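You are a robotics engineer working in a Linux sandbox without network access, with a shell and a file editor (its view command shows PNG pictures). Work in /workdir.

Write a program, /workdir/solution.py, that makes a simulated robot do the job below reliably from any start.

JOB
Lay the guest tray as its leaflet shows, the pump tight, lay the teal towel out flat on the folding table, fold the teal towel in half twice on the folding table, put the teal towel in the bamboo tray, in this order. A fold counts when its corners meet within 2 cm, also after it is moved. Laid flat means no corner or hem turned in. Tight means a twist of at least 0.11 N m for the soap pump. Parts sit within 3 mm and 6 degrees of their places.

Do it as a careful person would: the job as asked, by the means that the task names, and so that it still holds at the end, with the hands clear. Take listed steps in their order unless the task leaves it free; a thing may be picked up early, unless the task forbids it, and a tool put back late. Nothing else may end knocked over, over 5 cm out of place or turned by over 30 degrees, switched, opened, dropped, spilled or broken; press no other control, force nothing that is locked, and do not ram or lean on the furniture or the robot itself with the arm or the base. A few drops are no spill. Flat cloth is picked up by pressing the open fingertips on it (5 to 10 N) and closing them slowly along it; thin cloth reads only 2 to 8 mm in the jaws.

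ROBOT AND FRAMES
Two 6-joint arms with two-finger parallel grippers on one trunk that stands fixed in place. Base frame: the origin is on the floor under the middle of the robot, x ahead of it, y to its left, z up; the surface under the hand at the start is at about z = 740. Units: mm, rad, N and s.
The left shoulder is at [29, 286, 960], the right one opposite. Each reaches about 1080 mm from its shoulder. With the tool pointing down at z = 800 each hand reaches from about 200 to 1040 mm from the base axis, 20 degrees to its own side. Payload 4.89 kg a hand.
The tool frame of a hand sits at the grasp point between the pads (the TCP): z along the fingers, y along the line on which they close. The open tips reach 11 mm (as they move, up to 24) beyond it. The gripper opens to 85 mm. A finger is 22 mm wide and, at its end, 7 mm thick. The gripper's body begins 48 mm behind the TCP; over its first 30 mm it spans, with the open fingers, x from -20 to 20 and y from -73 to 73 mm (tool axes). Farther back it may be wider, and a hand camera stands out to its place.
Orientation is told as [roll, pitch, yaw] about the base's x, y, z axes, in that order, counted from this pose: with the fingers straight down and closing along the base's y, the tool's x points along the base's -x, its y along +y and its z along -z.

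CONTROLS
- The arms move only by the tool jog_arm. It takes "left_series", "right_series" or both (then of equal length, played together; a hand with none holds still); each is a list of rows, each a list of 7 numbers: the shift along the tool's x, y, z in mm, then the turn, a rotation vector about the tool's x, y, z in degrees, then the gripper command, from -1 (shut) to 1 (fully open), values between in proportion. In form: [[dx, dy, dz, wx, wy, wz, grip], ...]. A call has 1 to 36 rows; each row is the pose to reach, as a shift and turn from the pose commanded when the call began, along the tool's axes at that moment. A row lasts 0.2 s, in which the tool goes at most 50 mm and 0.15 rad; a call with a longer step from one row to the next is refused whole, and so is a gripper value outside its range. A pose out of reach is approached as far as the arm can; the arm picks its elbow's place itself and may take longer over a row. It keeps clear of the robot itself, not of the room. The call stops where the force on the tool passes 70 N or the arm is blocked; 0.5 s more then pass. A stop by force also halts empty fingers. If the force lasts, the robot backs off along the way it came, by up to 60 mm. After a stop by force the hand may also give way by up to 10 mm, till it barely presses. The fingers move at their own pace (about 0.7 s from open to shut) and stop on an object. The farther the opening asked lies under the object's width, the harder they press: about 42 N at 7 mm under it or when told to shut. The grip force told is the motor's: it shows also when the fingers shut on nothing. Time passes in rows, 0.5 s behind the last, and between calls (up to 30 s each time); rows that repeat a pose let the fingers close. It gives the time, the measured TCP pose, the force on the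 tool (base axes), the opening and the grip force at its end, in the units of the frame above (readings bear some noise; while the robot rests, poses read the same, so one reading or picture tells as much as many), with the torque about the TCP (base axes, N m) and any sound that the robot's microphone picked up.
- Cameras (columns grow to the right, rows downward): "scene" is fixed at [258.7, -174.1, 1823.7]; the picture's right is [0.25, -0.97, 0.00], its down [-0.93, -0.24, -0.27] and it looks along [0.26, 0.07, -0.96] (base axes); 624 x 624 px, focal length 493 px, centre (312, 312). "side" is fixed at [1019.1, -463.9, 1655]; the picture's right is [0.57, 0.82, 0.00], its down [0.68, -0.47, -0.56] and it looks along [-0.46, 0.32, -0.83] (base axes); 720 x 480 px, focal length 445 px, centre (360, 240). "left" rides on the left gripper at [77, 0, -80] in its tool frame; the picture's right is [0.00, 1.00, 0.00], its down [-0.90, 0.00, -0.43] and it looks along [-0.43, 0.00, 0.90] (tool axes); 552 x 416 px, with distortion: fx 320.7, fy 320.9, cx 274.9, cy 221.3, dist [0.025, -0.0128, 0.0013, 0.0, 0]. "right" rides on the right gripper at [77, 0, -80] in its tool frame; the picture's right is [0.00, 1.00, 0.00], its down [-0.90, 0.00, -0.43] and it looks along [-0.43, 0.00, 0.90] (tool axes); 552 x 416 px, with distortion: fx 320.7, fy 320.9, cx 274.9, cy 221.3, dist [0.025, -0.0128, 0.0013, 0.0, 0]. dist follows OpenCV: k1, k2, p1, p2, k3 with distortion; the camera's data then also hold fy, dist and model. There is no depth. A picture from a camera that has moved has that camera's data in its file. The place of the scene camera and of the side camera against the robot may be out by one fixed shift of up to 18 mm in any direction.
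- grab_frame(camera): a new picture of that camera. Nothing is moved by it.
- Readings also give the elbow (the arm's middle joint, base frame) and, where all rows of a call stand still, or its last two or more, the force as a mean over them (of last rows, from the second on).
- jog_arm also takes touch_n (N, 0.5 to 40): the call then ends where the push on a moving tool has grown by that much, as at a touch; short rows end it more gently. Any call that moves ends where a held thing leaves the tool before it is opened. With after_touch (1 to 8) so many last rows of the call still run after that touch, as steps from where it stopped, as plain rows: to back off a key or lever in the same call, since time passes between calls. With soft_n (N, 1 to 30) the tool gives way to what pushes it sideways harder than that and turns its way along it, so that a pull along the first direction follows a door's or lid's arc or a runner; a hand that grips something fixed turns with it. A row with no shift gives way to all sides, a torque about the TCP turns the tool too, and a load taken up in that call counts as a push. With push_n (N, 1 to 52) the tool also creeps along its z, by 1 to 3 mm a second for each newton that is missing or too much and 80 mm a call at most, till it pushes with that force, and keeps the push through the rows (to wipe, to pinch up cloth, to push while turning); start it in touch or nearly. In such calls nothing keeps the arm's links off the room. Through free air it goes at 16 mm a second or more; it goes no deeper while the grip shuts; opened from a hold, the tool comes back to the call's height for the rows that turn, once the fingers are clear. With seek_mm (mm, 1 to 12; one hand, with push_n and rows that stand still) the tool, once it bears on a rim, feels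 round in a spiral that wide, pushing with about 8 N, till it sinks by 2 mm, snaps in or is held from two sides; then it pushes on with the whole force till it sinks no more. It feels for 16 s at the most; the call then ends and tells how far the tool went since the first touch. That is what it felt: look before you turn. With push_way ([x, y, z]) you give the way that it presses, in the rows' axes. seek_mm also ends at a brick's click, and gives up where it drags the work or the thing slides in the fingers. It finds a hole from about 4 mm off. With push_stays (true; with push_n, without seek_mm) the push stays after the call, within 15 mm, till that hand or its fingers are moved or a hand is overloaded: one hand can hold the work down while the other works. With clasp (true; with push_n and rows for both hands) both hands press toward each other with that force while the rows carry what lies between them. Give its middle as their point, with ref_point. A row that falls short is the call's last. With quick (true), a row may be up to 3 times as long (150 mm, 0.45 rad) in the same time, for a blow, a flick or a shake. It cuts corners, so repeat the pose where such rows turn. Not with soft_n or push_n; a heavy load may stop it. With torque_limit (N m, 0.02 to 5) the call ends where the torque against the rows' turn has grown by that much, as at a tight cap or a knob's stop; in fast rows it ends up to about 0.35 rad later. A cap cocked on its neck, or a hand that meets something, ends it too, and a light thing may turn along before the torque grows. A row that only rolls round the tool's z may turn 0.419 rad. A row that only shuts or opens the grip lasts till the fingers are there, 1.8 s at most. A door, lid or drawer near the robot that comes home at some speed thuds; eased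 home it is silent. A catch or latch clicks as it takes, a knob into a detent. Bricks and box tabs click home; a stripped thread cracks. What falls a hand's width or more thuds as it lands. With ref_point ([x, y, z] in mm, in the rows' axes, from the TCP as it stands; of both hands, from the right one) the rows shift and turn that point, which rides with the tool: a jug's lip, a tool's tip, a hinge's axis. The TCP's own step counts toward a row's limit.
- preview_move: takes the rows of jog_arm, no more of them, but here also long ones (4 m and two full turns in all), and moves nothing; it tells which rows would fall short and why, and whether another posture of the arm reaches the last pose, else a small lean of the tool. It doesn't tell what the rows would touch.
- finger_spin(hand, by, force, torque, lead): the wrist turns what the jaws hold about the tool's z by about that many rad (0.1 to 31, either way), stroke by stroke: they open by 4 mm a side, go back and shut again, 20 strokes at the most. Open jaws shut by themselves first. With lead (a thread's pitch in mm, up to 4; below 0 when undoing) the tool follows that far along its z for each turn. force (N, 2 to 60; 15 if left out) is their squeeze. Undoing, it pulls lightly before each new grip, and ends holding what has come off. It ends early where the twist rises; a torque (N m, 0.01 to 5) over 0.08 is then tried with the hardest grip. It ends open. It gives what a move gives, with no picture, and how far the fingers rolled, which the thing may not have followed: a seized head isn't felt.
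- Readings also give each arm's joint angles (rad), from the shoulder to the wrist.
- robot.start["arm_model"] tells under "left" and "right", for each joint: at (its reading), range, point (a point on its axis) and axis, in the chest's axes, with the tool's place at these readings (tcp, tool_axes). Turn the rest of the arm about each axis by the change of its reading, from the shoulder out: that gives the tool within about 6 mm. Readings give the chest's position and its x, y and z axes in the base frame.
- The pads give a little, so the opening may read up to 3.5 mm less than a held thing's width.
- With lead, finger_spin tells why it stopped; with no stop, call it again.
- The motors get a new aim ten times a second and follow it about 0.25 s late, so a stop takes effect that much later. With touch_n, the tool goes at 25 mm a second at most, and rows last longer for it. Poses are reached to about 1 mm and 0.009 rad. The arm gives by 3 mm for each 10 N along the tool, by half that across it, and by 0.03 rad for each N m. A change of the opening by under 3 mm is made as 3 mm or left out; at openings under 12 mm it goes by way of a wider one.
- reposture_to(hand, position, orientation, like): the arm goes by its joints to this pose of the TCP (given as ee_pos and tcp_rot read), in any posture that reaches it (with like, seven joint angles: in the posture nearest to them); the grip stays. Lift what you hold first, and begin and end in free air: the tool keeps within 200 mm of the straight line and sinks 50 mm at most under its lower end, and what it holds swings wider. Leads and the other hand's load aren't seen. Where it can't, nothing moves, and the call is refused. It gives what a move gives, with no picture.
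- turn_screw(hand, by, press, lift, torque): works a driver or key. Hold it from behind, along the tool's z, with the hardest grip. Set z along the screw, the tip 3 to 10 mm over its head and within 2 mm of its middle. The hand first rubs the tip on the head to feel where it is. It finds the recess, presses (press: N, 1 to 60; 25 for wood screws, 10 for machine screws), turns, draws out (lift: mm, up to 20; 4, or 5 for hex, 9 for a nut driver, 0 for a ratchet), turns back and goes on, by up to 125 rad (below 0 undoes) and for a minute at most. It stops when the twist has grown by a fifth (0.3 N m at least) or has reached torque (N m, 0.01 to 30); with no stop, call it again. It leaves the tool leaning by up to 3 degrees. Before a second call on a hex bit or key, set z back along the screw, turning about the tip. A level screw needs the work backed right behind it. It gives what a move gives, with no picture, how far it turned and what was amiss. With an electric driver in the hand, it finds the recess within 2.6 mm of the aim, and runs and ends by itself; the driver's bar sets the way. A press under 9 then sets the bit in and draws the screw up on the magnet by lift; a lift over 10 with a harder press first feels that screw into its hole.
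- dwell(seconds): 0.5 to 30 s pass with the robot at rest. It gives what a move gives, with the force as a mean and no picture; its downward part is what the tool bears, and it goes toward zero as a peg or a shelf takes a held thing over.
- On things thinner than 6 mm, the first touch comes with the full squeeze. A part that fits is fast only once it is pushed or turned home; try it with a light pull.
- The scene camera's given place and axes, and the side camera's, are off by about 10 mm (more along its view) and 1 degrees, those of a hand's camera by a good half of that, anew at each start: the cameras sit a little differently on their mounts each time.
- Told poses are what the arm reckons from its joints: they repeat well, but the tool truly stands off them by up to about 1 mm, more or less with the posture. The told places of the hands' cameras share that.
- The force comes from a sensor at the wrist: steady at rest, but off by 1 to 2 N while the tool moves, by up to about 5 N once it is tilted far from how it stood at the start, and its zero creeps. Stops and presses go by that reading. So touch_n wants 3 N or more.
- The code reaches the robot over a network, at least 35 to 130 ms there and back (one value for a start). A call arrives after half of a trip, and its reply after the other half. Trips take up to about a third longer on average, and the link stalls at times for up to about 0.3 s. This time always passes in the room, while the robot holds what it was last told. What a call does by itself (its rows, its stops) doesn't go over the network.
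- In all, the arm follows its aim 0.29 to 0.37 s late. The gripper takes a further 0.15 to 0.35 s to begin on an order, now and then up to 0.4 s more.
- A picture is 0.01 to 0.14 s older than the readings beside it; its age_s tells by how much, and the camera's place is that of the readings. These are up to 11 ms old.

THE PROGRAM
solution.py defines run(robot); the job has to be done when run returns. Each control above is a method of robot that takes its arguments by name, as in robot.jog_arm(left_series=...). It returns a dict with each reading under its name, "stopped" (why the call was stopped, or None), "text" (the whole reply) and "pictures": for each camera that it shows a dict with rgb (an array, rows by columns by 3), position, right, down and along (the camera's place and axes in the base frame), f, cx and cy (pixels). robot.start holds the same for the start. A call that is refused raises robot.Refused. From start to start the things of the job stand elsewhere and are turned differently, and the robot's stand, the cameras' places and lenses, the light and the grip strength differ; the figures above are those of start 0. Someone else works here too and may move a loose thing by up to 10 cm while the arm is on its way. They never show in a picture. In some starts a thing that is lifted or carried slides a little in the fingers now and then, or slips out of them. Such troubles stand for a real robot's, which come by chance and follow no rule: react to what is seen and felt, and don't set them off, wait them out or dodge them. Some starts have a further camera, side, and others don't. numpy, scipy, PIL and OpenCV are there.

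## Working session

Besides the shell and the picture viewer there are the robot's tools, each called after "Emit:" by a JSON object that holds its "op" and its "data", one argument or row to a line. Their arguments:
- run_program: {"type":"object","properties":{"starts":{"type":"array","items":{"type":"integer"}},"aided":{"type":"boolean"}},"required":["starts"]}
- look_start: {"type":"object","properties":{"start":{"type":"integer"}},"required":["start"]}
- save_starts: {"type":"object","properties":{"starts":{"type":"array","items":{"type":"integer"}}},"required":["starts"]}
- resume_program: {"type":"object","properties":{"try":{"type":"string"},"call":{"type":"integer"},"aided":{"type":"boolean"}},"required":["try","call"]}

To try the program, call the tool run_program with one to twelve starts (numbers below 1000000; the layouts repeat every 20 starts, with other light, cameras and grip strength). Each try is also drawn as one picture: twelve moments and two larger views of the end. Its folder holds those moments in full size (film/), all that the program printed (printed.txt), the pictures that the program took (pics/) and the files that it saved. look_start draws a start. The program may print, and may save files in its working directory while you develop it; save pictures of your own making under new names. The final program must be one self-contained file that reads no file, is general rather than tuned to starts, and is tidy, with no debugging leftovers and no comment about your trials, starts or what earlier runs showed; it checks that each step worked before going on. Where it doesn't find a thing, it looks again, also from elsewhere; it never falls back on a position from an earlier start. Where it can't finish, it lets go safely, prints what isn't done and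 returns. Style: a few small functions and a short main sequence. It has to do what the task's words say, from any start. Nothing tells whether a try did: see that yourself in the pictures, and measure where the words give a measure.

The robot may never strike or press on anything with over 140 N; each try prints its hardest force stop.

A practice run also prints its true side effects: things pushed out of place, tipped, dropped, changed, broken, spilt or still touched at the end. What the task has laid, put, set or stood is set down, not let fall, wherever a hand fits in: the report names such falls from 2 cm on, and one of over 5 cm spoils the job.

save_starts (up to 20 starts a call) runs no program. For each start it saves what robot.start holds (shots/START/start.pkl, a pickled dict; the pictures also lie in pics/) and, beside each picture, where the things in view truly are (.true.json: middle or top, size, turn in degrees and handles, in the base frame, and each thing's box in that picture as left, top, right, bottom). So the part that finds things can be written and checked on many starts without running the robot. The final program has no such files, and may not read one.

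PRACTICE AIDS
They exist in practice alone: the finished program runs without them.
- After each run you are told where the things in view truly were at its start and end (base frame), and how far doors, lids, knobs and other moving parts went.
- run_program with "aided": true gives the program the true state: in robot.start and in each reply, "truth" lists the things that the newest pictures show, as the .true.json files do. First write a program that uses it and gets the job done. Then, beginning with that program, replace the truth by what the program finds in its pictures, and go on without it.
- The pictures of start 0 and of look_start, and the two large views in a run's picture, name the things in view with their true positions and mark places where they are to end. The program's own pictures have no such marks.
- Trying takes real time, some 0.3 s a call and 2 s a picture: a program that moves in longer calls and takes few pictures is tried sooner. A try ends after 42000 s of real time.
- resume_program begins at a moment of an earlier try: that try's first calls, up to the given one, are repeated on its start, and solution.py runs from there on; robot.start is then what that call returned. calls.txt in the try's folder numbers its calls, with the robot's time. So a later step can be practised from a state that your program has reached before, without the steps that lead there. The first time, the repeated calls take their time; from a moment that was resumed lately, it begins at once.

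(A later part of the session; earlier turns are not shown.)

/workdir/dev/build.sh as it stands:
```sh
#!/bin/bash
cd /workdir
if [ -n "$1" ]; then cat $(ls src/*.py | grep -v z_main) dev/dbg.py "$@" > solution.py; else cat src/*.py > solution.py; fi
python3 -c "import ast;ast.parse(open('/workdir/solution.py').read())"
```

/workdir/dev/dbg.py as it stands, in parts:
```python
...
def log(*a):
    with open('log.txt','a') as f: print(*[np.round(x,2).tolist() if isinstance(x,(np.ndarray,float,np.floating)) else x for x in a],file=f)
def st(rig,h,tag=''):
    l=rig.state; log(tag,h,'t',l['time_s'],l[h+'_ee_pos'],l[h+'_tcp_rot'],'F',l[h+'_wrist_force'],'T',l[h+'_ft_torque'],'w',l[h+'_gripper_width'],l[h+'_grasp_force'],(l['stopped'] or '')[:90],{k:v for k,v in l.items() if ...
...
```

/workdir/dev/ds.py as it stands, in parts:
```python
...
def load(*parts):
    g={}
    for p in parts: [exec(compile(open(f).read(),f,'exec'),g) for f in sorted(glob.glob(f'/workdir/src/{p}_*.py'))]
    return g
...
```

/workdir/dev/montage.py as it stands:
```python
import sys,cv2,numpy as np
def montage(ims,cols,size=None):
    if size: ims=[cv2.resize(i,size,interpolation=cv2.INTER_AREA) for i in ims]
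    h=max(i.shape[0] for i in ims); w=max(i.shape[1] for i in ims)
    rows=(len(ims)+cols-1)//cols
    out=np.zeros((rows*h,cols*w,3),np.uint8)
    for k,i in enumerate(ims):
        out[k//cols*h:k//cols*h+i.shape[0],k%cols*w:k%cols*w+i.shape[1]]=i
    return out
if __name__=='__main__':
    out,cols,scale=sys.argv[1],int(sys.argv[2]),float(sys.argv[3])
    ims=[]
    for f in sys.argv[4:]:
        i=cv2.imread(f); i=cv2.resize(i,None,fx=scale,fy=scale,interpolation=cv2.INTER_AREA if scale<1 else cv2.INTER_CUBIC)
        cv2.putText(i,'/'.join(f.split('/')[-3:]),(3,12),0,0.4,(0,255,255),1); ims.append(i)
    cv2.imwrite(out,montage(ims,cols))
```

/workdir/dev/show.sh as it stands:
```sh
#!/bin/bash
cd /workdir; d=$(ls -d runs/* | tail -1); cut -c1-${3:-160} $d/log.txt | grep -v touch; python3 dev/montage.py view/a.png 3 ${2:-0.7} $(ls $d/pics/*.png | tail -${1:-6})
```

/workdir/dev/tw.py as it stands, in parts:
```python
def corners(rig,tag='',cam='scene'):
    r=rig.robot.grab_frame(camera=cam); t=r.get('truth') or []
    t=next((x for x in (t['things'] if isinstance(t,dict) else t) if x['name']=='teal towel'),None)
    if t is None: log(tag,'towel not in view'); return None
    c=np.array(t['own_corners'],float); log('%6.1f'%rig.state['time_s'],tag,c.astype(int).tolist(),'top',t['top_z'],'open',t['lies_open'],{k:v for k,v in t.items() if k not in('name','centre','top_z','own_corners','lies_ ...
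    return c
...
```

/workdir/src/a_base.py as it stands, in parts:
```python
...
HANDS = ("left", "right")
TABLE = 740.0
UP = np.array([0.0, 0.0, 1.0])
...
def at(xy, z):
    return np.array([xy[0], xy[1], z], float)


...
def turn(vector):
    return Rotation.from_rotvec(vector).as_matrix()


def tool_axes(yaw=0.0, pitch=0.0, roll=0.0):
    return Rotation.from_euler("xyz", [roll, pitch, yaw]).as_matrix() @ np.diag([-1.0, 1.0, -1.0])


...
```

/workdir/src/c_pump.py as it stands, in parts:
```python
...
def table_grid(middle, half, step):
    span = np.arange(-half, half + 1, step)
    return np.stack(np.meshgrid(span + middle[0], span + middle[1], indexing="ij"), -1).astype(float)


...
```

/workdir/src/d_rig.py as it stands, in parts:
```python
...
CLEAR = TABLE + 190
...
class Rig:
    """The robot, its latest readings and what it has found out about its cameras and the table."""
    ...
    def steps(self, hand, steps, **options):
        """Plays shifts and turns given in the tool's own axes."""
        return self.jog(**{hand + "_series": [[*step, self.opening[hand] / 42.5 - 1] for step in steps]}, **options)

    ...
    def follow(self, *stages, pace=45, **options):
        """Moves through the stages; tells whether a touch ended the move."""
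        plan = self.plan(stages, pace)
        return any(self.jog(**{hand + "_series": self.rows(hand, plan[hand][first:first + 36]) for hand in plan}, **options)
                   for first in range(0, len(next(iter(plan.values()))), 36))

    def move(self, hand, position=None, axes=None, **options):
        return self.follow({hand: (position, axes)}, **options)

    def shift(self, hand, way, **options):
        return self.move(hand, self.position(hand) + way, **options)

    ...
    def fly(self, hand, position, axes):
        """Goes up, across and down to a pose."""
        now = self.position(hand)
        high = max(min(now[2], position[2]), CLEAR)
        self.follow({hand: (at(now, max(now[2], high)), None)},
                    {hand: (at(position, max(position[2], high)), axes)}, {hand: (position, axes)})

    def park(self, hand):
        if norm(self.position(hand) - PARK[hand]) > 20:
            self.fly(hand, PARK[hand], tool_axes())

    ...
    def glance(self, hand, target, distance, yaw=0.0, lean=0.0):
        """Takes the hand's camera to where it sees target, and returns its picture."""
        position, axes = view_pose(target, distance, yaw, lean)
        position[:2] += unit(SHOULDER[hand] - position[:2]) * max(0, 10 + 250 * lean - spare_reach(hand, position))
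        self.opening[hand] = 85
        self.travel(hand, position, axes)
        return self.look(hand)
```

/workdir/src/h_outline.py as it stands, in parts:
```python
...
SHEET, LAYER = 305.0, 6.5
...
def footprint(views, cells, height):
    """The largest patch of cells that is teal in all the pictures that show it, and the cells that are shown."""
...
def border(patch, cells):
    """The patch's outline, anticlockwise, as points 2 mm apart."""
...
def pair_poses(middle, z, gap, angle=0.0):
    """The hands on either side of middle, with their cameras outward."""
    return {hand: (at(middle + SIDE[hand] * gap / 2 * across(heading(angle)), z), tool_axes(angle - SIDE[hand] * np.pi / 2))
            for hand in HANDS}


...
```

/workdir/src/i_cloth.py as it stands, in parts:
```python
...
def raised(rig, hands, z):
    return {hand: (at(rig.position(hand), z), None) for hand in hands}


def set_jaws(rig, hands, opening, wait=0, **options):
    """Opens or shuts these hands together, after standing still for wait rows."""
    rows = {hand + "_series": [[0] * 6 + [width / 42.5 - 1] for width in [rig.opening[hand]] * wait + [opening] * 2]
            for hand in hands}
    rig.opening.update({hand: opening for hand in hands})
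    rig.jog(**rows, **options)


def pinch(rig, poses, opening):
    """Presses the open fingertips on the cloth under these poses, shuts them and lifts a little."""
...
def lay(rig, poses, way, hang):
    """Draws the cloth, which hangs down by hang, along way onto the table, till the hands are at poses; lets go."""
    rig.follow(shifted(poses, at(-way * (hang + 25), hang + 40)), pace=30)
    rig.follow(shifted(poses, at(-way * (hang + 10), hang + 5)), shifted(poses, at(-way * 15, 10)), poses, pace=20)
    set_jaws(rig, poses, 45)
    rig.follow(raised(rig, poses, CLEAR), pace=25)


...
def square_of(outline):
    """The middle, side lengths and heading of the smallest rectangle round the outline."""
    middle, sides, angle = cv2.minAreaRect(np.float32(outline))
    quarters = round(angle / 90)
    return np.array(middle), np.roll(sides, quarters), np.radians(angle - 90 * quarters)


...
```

View /workdir/view/a.png

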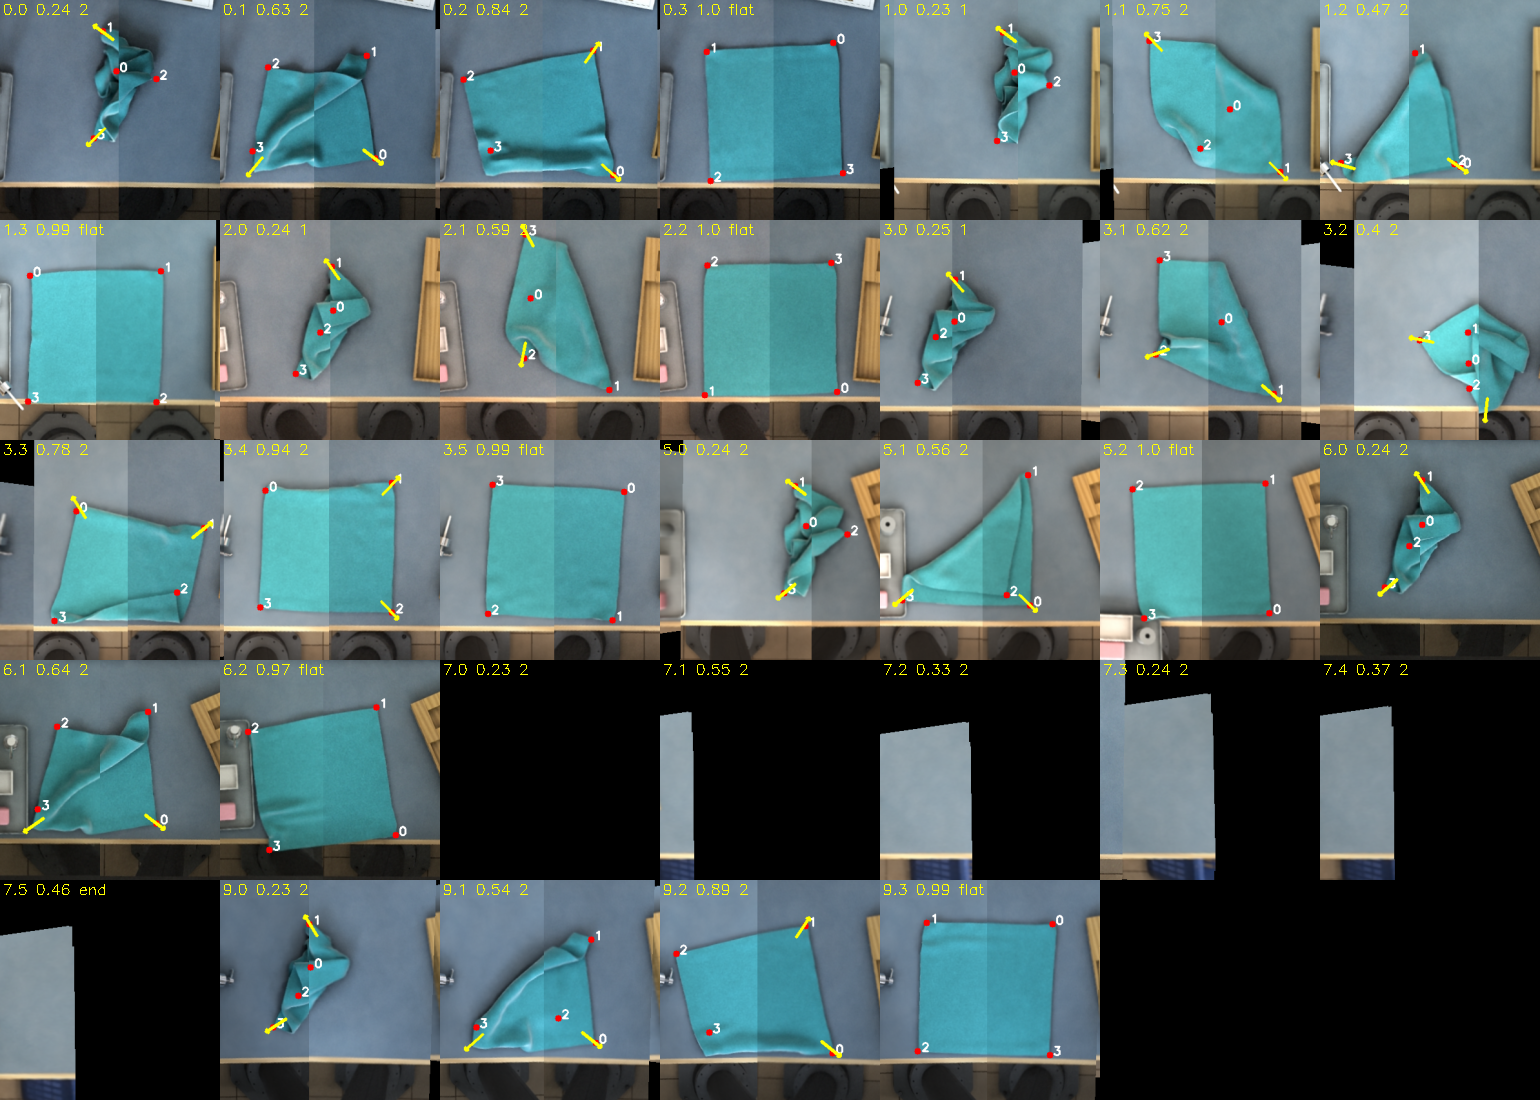

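```bash
cd /workdir
python3 - <<'E'
import pickle,glob,numpy as np
for d in sorted(glob.glob('/workdir/runs/025*/data.pkl')):
    e=pickle.load(open(d,'rb'))[-1]; c=np.array(e['tw']['own_corners']); print(d[-15:-9],e['tw']['top_z'],np.round(np.linalg.norm(c-np.roll(c,1,0),axis=1)),c[:,2])
E
cat > dev/e4.py <<'E'

def fold1(rig,mid,a,gap,spot,w=45):
    pinch(rig,{h:(p,tool_axes(a-np.pi/2)) for h,(p,_) in pair_poses(mid,0,gap,a).items()},w)
    rig.follow(raised(rig,HANDS,TABLE+220),pace=25)
    rig.follow(*[{h:(p,tool_axes(b-np.pi/2)) for h,(p,_) in pair_poses(spot,TABLE+220,gap,b).items()} for b in np.linspace(a,np.pi/2,5)],pace=30)
    lay(rig,{h:(p,tool_axes(0)) for h,(p,_) in pair_poses(spot+[0,-70],TABLE+30,gap,np.pi/2).items()},np.array([0,-1.]),150)
def run(robot):
    rig=Rig(robot)
    fold1(rig,np.array([516.,-103]),-0.02,270,np.array([530.,-100]))
    rig.follow(pair_poses(np.array([530.,-100]),CLEAR+30,280))
    c=corners(rig,'fold1','side')
    # drag test
    rig.opening['right']=0; rig.park('left')
    for f in (2,5):
        p=c[:,:2].mean(0)+[0,-40]
        rig.fly('right',at(p,800),tool_axes(0)); rig.move('right',at(p,750),touch_n=3)
        rig.steps('right',[[0,0,0,0,0,0]]*2+[[0,-k,0,0,0,0] for k in range(2,21,2)],push_n=f); st(rig,'right')
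        rig.shift('right',UP*60); c=corners(rig,'dragged','side')
E
dev/build.sh dev/tw.py dev/e4.py
```

```text
start0 751.0 [305. 296. 300. 308.] [743. 751. 743. 743.]
start1 750.0 [293. 305. 305. 298.] [743. 745. 747. 743.]
start2 753.0 [300. 308. 302. 288.] [743. 743. 744. 743.]
start3 751.0 [306. 299. 290. 300.] [743. 743. 743. 743.]
start5 765.0 [292. 302. 309. 302.] [743. 744. 743. 765.]
start6 758.0 [296. 300. 304. 280.] [747. 744. 758. 747.]
start7 784.0 [178. 157. 283. 255.] [743. 748. 747. 758.]
start9 751.0 [305. 292. 300. 307.] [743. 747. 747. 743.]
```

Emit:
{"op": "resume_program", "data": {
  "try": "006_start0",
  "call": 27,
  "aided": true
}}

```text
start 0: the program ran to its end; ended at 107 s after 30 calls; force stops 0; side effects: none; picture: runs/026_start0/film.png
truly, at the start (base frame, mm): bamboo tray middle [556.0, -456.0, 750.0], turned -100.0 degrees; square soap bottle middle [571.0, 256.0, 788.0], turned -95.0 degrees; soap dish middle [483.0, 228.0, 757.0], turned -95.0 degrees; guest soap middle [406.0, 235.0, 755.0], turned -95.0 degrees; soap pump middle [556.0, 187.0, 801.0], turned -95.0 degrees; teal towel middle [594.0, -110.0, 764.0], its own corners [[611.0, -95.0, 743.0], [705.0, -64.0, 754.0], [593.0, -188.0, 782.0], [456.0, -43.0, 743.0]], 24% lying open; folding table top [740.0, -330.0, 740.0], turned -90.0 degrees; bamboo tray top [511.0, -448.0, 745.0], turned -100.0 degrees; soap things tray middle [488.0, 228.0, 773.0], turned -95.0 degrees; guest tray leaflet middle [886.0, -125.0, 873.0], turned -100.0 degrees
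truly, at the end (base frame, mm): bamboo tray middle [556.0, -456.0, 750.0], turned -100.0 degrees; square soap bottle middle [571.0, 256.0, 788.0], turned -95.0 degrees; soap dish middle [483.0, 228.0, 757.0], turned -95.0 degrees; guest soap middle [406.0, 235.0, 755.0], turned -95.0 degrees; soap pump middle [556.0, 187.0, 801.0], turned -95.0 degrees; teal towel middle [527.0, -102.0, 747.0], its own corners [[382.0, -21.0, 746.0], [669.0, -21.0, 749.0], [672.0, -29.0, 743.0], [382.0, -32.0, 743.0]], 51% lying open; folding table top [740.0, -330.0, 740.0], turned -90.0 degrees; bamboo tray top [511.0, -448.0, 745.0], turned -100.0 degrees; soap things tray middle [488.0, 228.0, 773.0], turned -95.0 degrees; guest tray leaflet middle [886.0, -125.0, 873.0], turned -100.0 degrees
```

```bash
cd /workdir && d=$(ls -d runs/* | tail -1); cut -c1-150 $d/log.txt; grep grab $d/calls.txt | tail -3
```

```text
  61.2 pinched [(np.float64(767.7), 6.0), (np.float64(767.3), 5.5)]
  82.4 fold1 [[378, -18, 746], [675, -18, 749], [676, -28, 743], [379, -29, 744]] top 761.0 open 0.51 
 right t 97.0 [527.1, -83.6, 771.0] [-0.002, -0.002, -0.002] F [0.0, 0.7, 3.0] T [0.03, 0.03, 0.02] w 0.0 33.9  
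  98.1 dragged [[382, -21, 746], [669, -20, 749], [671, -29, 743], [383, -31, 743]] top 768.0 open 0.51 
 right t 105.7 [526.6, -84.8, 770.5] [0.005, 0.002, -0.002] F [0.6, 1.8, 5.0] T [-0.02, 0.02, 0.02] w 0.0 34.3  
 106.8 dragged [[382, -21, 746], [669, -21, 749], [672, -29, 743], [382, -32, 743]] top 761.0 open 0.51 
46 82.5 s grab_frame
52 98.2 s grab_frame
57 106.9 s grab_frame
```

```bash
cd /workdir && cat > dev/e4.py <<'E'

def P(x,z,y=-104,gap=116): return pair_poses(np.array([x,y]),z,gap)
def run(robot):
    rig=Rig(robot)
    rig.follow(P(560,CLEAR+30,gap=200))
    pinch(rig,P(664,0),45); corners(rig,'pinched','side')
    rig.follow(P(600,900),P(560,1060),P(690,1060),pace=25); corners(rig,'hang','side')
    rig.follow(P(690,1036),P(550,890),pace=15); corners(rig,'half','side')
    rig.follow(P(590,870),P(625,830),P(645,784),pace=15); corners(rig,'down','side')
    set_jaws(rig,HANDS,45); rig.follow(raised(rig,HANDS,CLEAR),pace=25); corners(rig,'fold2','side')
    rig.park('left'); rig.glance('right',at([600,-104],745),260)
E
dev/build.sh dev/tw.py dev/e4.py
```

```text
(no output)
```

Emit:
{"op": "resume_program", "data": {
  "try": "026_start0",
  "call": 46,
  "aided": true
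}}

```text
start 0: the program ran to its end; ended at 121 s after 19 calls; force stops 0; side effects: none; picture: runs/027_start0/film.png
truly, at the start (base frame, mm): bamboo tray middle [556.0, -456.0, 750.0], turned -100.0 degrees; square soap bottle middle [571.0, 256.0, 788.0], turned -95.0 degrees; soap dish middle [483.0, 228.0, 757.0], turned -95.0 degrees; guest soap middle [406.0, 235.0, 755.0], turned -95.0 degrees; soap pump middle [556.0, 187.0, 801.0], turned -95.0 degrees; teal towel middle [594.0, -110.0, 764.0], its own corners [[611.0, -95.0, 743.0], [705.0, -64.0, 754.0], [593.0, -188.0, 782.0], [456.0, -43.0, 743.0]], 24% lying open; folding table top [740.0, -330.0, 740.0], turned -90.0 degrees; bamboo tray top [511.0, -448.0, 745.0], turned -100.0 degrees; soap things tray middle [488.0, 228.0, 773.0], turned -95.0 degrees; guest tray leaflet middle [886.0, -125.0, 873.0], turned -100.0 degrees
truly, at the end (base frame, mm): bamboo tray middle [556.0, -456.0, 750.0], turned -100.0 degrees; square soap bottle middle [571.0, 256.0, 788.0], turned -95.0 degrees; soap dish middle [483.0, 228.0, 757.0], turned -95.0 degrees; guest soap middle [406.0, 235.0, 755.0], turned -95.0 degrees; soap pump middle [556.0, 187.0, 801.0], turned -95.0 degrees; teal towel middle [616.0, -115.0, 756.0], its own corners [[682.0, -24.0, 744.0], [671.0, -28.0, 749.0], [614.0, -91.0, 754.0], [665.0, -126.0, 742.0]], 30% lying open; folding table top [740.0, -330.0, 740.0], turned -90.0 degrees; bamboo tray top [511.0, -448.0, 745.0], turned -100.0 degrees; guest tray leaflet middle [886.0, -125.0, 873.0], turned -100.0 degrees; soap things tray middle [488.0, 228.0, 773.0], turned -95.0 degrees
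```

```bash
cd /workdir && d=$(ls -d runs/* | tail -1); cut -c1-150 $d/log.txt; cat > dev/e4.py <<'E'

def P(x,z,y=-104,gap=116): return pair_poses(np.array([x,y]),z,gap)
def run(robot):
    rig=Rig(robot)
    rig.follow(P(560,CLEAR+30,gap=200))
    pinch(rig,P(390,0),45); corners(rig,'pinched','side')
    rig.follow(P(440,860),P(510,880),P(570,850),P(615,790),pace=15); corners(rig,'down','side')
    set_jaws(rig,HANDS,45); rig.follow(raised(rig,HANDS,CLEAR),pace=25); corners(rig,'fold2','side')
    rig.park('left'); rig.glance('right',at([600,-104],745),260)
E
dev/build.sh dev/tw.py dev/e4.py
```

```text
  95.2 pinched [(np.float64(770.3), 4.4), (np.float64(768.9), 10.3)]
  96.8 pinched [[401, -19, 746], [672, -22, 808], [707, -49, 744], [402, -29, 744]] top 820.0 open 0.48 
 101.0 hang [[699, -23, 760], [698, -22, 1041], [745, -134, 945], [667, -123, 743]] top 1052.0 open 0.1 
 105.0 half [[686, -21, 745], [559, -21, 871], [606, -78, 786], [667, -125, 743]] top 883.0 open 0.31 
 108.2 down [[685, -21, 747], [654, -22, 765], [624, -91, 753], [670, -125, 742]] top 782.0 open 0.29 
 112.4 fold2 [[682, -24, 744], [671, -28, 749], [614, -91, 754], [665, -126, 742]] top 792.0 open 0.3 
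```

Emit:
{"op": "resume_program", "data": {
  "try": "026_start0",
  "call": 46,
  "aided": true
}}

```text
start 0: the program ran to its end; ended at 115 s after 16 calls; force stops 0; side effects: none; picture: runs/028_start0/film.png
truly, at the start (base frame, mm): bamboo tray middle [556.0, -456.0, 750.0], turned -100.0 degrees; square soap bottle middle [571.0, 256.0, 788.0], turned -95.0 degrees; soap dish middle [483.0, 228.0, 757.0], turned -95.0 degrees; guest soap middle [406.0, 235.0, 755.0], turned -95.0 degrees; soap pump middle [556.0, 187.0, 801.0], turned -95.0 degrees; teal towel middle [594.0, -110.0, 764.0], its own corners [[611.0, -95.0, 743.0], [705.0, -64.0, 754.0], [593.0, -188.0, 782.0], [456.0, -43.0, 743.0]], 24% lying open; folding table top [740.0, -330.0, 740.0], turned -90.0 degrees; bamboo tray top [511.0, -448.0, 745.0], turned -100.0 degrees; soap things tray middle [488.0, 228.0, 773.0], turned -95.0 degrees; guest tray leaflet middle [886.0, -125.0, 873.0], turned -100.0 degrees
truly, at the end (base frame, mm): bamboo tray middle [556.0, -456.0, 750.0], turned -100.0 degrees; square soap bottle middle [571.0, 256.0, 788.0], turned -95.0 degrees; soap dish middle [483.0, 228.0, 757.0], turned -95.0 degrees; guest soap middle [406.0, 235.0, 755.0], turned -95.0 degrees; soap pump middle [556.0, 187.0, 801.0], turned -95.0 degrees; teal towel middle [575.0, -101.0, 753.0], its own corners [[650.0, -17.0, 758.0], [651.0, -17.0, 750.0], [652.0, -27.0, 743.0], [508.0, -144.0, 779.0]], 26% lying open; folding table top [740.0, -330.0, 740.0], turned -90.0 degrees; bamboo tray top [511.0, -448.0, 745.0], turned -100.0 degrees; guest tray leaflet middle [886.0, -125.0, 873.0], turned -100.0 degrees; soap things tray middle [488.0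, 228.0, 773.0], turned -95.0 degrees
```

```bash
cd /workdir && d=$(ls -d runs/* | tail -1); cut -c1-150 $d/log.txt; python3 dev/montage.py view/a.png 3 0.6 $(ls runs/027_start0/pics/*.png | tail -3) $(ls $d/pics/*.png | tail -3)
```

```text
  96.5 pinched [(np.float64(770.1), 4.4), (np.float64(768.9), 6.4)]
  98.0 pinched [[384, -19, 810], [651, -19, 749], [652, -28, 743], [351, -48, 752]] top 821.0 open 0.49 
 102.6 down [[610, -18, 771], [651, -17, 749], [652, -26, 743], [509, -145, 779]] top 783.0 open 0.26 
 106.3 fold2 [[650, -17, 758], [651, -17, 750], [652, -27, 743], [508, -144, 779]] top 785.0 open 0.26 
```

View /workdir/view/a.png

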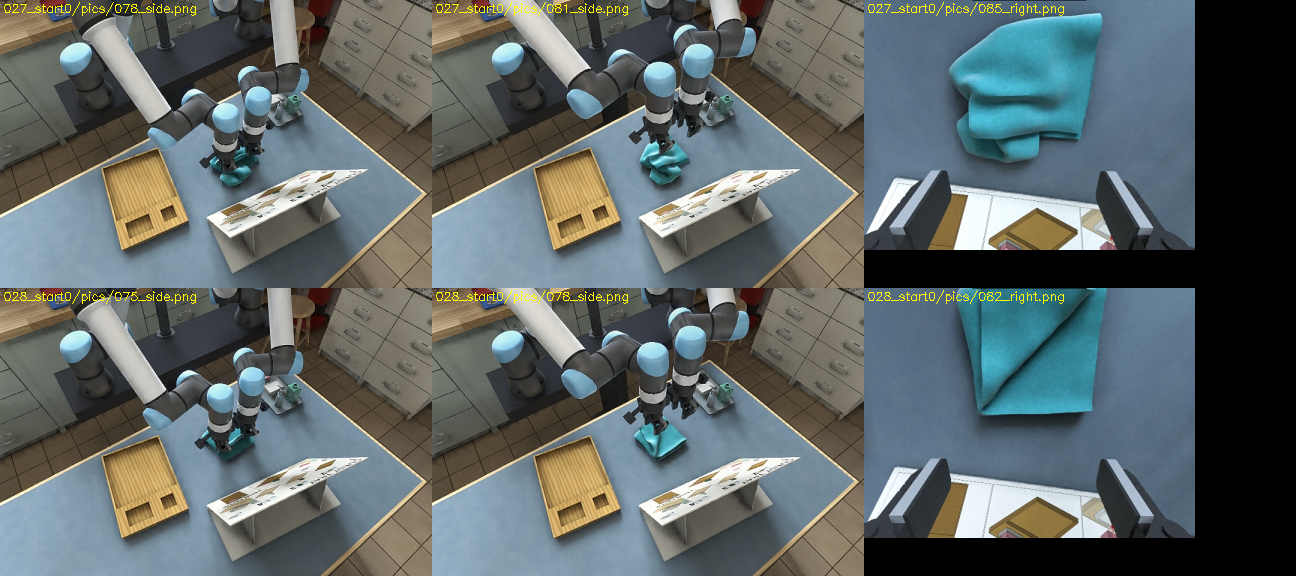

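```bash
cd /workdir
cat > dev/e4.py <<'E'

def P(x,z,y=-104,gap=116,t=0): return {h:(p,turn([0,t,0])@a) for h,(p,a) in pair_poses(np.array([x,y]),z,gap).items()}
def run(robot):
    rig=Rig(robot)
    rig.follow(P(560,CLEAR+30,gap=200))
    pinch(rig,P(410,0),52); corners(rig,'pinched','side')
    rig.follow(P(450,850),P(510,870),P(570,840),P(610,795),pace=15); corners(rig,'down','side')
    set_jaws(rig,HANDS,45); rig.follow(raised(rig,HANDS,CLEAR),pace=25); corners(rig,'fold2','side')
    rig.park('left'); rig.glance('right',at([600,-104],745),260)
E
dev/build.sh dev/tw.py dev/e4.py
```

```text
(no output)
```

Emit:
{"op": "resume_program", "data": {
  "try": "026_start0",
  "call": 46,
  "aided": true
}}

```text
start 0: the program ran to its end; ended at 122 s after 23 calls; force stops 0; side effects: none; picture: runs/029_start0/film.png
truly, at the start (base frame, mm): bamboo tray middle [556.0, -456.0, 750.0], turned -100.0 degrees; square soap bottle middle [571.0, 256.0, 788.0], turned -95.0 degrees; soap dish middle [483.0, 228.0, 757.0], turned -95.0 degrees; guest soap middle [406.0, 235.0, 755.0], turned -95.0 degrees; soap pump middle [556.0, 187.0, 801.0], turned -95.0 degrees; teal towel middle [594.0, -110.0, 764.0], its own corners [[611.0, -95.0, 743.0], [705.0, -64.0, 754.0], [593.0, -188.0, 782.0], [456.0, -43.0, 743.0]], 24% lying open; folding table top [740.0, -330.0, 740.0], turned -90.0 degrees; bamboo tray top [511.0, -448.0, 745.0], turned -100.0 degrees; soap things tray middle [488.0, 228.0, 773.0], turned -95.0 degrees; guest tray leaflet middle [886.0, -125.0, 873.0], turned -100.0 degrees
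truly, at the end (base frame, mm): bamboo tray middle [556.0, -456.0, 750.0], turned -100.0 degrees; square soap bottle middle [571.0, 256.0, 788.0], turned -95.0 degrees; soap dish middle [483.0, 228.0, 757.0], turned -95.0 degrees; guest soap middle [406.0, 235.0, 755.0], turned -95.0 degrees; soap pump middle [556.0, 187.0, 801.0], turned -95.0 degrees; teal towel middle [583.0, -95.0, 757.0], its own corners [[597.0, -15.0, 783.0], [640.0, -19.0, 750.0], [642.0, -28.0, 743.0], [598.0, -26.0, 767.0]], 23% lying open; folding table top [740.0, -330.0, 740.0], turned -90.0 degrees; bamboo tray top [511.0, -448.0, 745.0], turned -100.0 degrees; guest tray leaflet middle [886.0, -125.0, 873.0], turned -100.0 degrees; soap things tray middle [488.0, 228.0, 773.0], turned -95.0 degrees
```

```bash
cd /workdir && d=$(ls -d runs/* | tail -1); cut -c1-150 $d/log.txt; sed -i 's/pinch(rig,P(410,0),52)/pinch(rig,P(392,0,t=-0.17),52)/' dev/e4.py; dev/build.sh dev/tw.py dev/e4.py
```

```text
 103.3 pinched [(np.float64(772.9), 9.7), (np.float64(770.1), 8.1)]
 104.6 pinched [[400, -17, 799], [641, -20, 750], [643, -29, 743], [406, -28, 791]] top 825.0 open 0.42 
 109.2 down [[600, -16, 767], [641, -20, 751], [643, -29, 744], [605, -27, 761]] top 793.0 open 0.23 
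 113.0 fold2 [[597, -15, 783], [640, -19, 750], [642, -28, 743], [598, -26, 767]] top 792.0 open 0.23 
```

Emit:
{"op": "resume_program", "data": {
  "try": "026_start0",
  "call": 46,
  "aided": true
}}

```text
start 0: the program ran to its end; ended at 117 s after 17 calls; force stops 0; side effects: none; picture: runs/030_start0/film.png
truly, at the start (base frame, mm): bamboo tray middle [556.0, -456.0, 750.0], turned -100.0 degrees; square soap bottle middle [571.0, 256.0, 788.0], turned -95.0 degrees; soap dish middle [483.0, 228.0, 757.0], turned -95.0 degrees; guest soap middle [406.0, 235.0, 755.0], turned -95.0 degrees; soap pump middle [556.0, 187.0, 801.0], turned -95.0 degrees; teal towel middle [594.0, -110.0, 764.0], its own corners [[611.0, -95.0, 743.0], [705.0, -64.0, 754.0], [593.0, -188.0, 782.0], [456.0, -43.0, 743.0]], 24% lying open; folding table top [740.0, -330.0, 740.0], turned -90.0 degrees; bamboo tray top [511.0, -448.0, 745.0], turned -100.0 degrees; soap things tray middle [488.0, 228.0, 773.0], turned -95.0 degrees; guest tray leaflet middle [886.0, -125.0, 873.0], turned -100.0 degrees
truly, at the end (base frame, mm): bamboo tray middle [556.0, -456.0, 750.0], turned -100.0 degrees; square soap bottle middle [571.0, 256.0, 788.0], turned -95.0 degrees; soap dish middle [483.0, 228.0, 757.0], turned -95.0 degrees; guest soap middle [406.0, 235.0, 755.0], turned -95.0 degrees; soap pump middle [556.0, 187.0, 801.0], turned -95.0 degrees; teal towel middle [578.0, -95.0, 752.0], its own corners [[665.0, -20.0, 752.0], [641.0, -19.0, 749.0], [642.0, -28.0, 743.0], [648.0, -27.0, 764.0]], 28% lying open; folding table top [740.0, -330.0, 740.0], turned -90.0 degrees; bamboo tray top [511.0, -448.0, 745.0], turned -100.0 degrees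; guest tray leaflet middle [886.0, -125.0, 873.0], turned -100.0 degrees; soap things tray middle [488.0, 228.0, 773.0], turned -95.0 degrees
```

```bash
cd /workdir && d=$(ls -d runs/* | tail -1); cut -c1-150 $d/log.txt
```

```text
  97.3 pinched [(np.float64(770.8), 8.7), (np.float64(769.2), 8.5)]
  98.8 pinched [[386, -22, 816], [640, -19, 749], [641, -28, 743], [394, -30, 803]] top 828.0 open 0.43 
 103.6 down [[603, -22, 787], [641, -19, 750], [642, -28, 743], [608, -30, 773]] top 794.0 open 0.25 
 107.3 fold2 [[665, -20, 752], [641, -19, 749], [642, -28, 743], [648, -27, 764]] top 772.0 open 0.28 
```

```bash
cd /workdir
cat > dev/e4.py <<'E'

def P(y,z,x=542,t=0): return {'right':(np.array([x,y,z],float),turn([t,0,0])@tool_axes(0))}
def run(robot):
    rig=Rig(robot)
    pinch(rig,P(-237,0,t=0.17),55); corners(rig,'pinched','side')
    rig.follow(P(-190,850),P(-130,870),P(-70,840,t=-0.2),P(-30,792,t=-0.3),pace=15); corners(rig,'down','side')
    set_jaws(rig,['right'],45); rig.follow(raised(rig,['right'],CLEAR),pace=25); c=corners(rig,'fold2','side')
    v=rig.glance('right',at([542,-60],745),300)
    cells=table_grid((542,-60),200,1.5); o=border(footprint([v],cells,10)[0],cells); m,s,a=square_of(o); log(m,s,a)
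    y=m[1]-s[1]/2+16
    pinch(rig,P(y,0,m[0],0.17),60); corners(rig,'pinched','side')
    rig.follow(P(y-20,815,m[0]),P(-350,815,530),P(-500,810,505),P(-510,785,503),pace=20); corners(rig,'down','side')
    set_jaws(rig,['right'],55); rig.follow(raised(rig,['right'],CLEAR),pace=25); c=corners(rig,'in tray','side')
    v=rig.glance('right',at([511,-448],745),300)
E
dev/build.sh dev/tw.py dev/e4.py
```

```text
(no output)
```

Emit:
{"op": "resume_program", "data": {
  "try": "020_start0",
  "call": 44,
  "aided": true
}}

```text
start 0: the program ran to its end; ended at 128 s after 34 calls; force stops 0; side effects: none; picture: runs/031_start0/film.png
truly, at the start (base frame, mm): bamboo tray middle [556.0, -456.0, 750.0], turned -100.0 degrees; square soap bottle middle [571.0, 256.0, 788.0], turned -95.0 degrees; soap dish middle [483.0, 228.0, 757.0], turned -95.0 degrees; guest soap middle [406.0, 235.0, 755.0], turned -95.0 degrees; soap pump middle [556.0, 187.0, 801.0], turned -95.0 degrees; teal towel middle [594.0, -110.0, 764.0], its own corners [[611.0, -95.0, 743.0], [705.0, -64.0, 754.0], [593.0, -188.0, 782.0], [456.0, -43.0, 743.0]], 24% lying open; folding table top [740.0, -330.0, 740.0], turned -90.0 degrees; bamboo tray top [511.0, -448.0, 745.0], turned -100.0 degrees; soap things tray middle [488.0, 228.0, 773.0], turned -95.0 degrees; guest tray leaflet middle [886.0, -125.0, 873.0], turned -100.0 degrees
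truly, at the end (base frame, mm): bamboo tray middle [556.0, -456.0, 750.0], turned -100.0 degrees; square soap bottle middle [571.0, 256.0, 788.0], turned -95.0 degrees; soap dish middle [483.0, 228.0, 757.0], turned -95.0 degrees; guest soap middle [406.0, 235.0, 755.0], turned -95.0 degrees; soap pump middle [556.0, 187.0, 801.0], turned -95.0 degrees; teal towel middle [507.0, -440.0, 757.0], its own corners [[588.0, -367.0, 753.0], [580.0, -365.0, 759.0], [579.0, -386.0, 766.0], [580.0, -368.0, 748.0]], 26% lying open; folding table top [740.0, -330.0, 740.0], turned -90.0 degrees; bamboo tray top [511.0, -448.0, 745.0], turned -100.0 degrees
```

```bash
cd /workdir && dev/show.sh 6 0.6 140
```

```text
  89.8 pinched [(np.float64(770.4), 8.5)]
  91.1 pinched [[620, 15, 745], [604, -268, 812], [597, -261, 807], [608, 14, 743]] top 827.0 open 0.45 
  95.9 down [[620, 15, 745], [609, -53, 798], [604, -51, 789], [608, 14, 743]] top 798.0 open 0.26 
  99.6 fold2 [[620, 15, 746], [613, 18, 754], [610, -4, 761], [608, 13, 743]] top 773.0 open 0.27 
[538.39, -65.37] [162.15, 167.42] -0.02
 115.4 pinched [(np.float64(773.7), 8.7)]
 116.7 pinched [[616, -22, 747], [608, -19, 754], [607, -40, 761], [604, -23, 743]] top 827.0 open 0.21 
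 121.9 down [[586, -383, 753], [578, -381, 760], [576, -402, 766], [578, -384, 748]] top 787.0 open 0.24 
 125.8 in tray [[588, -367, 753], [580, -365, 759], [579, -386, 766], [580, -368, 748]] top 774.0 open 0.26 
```

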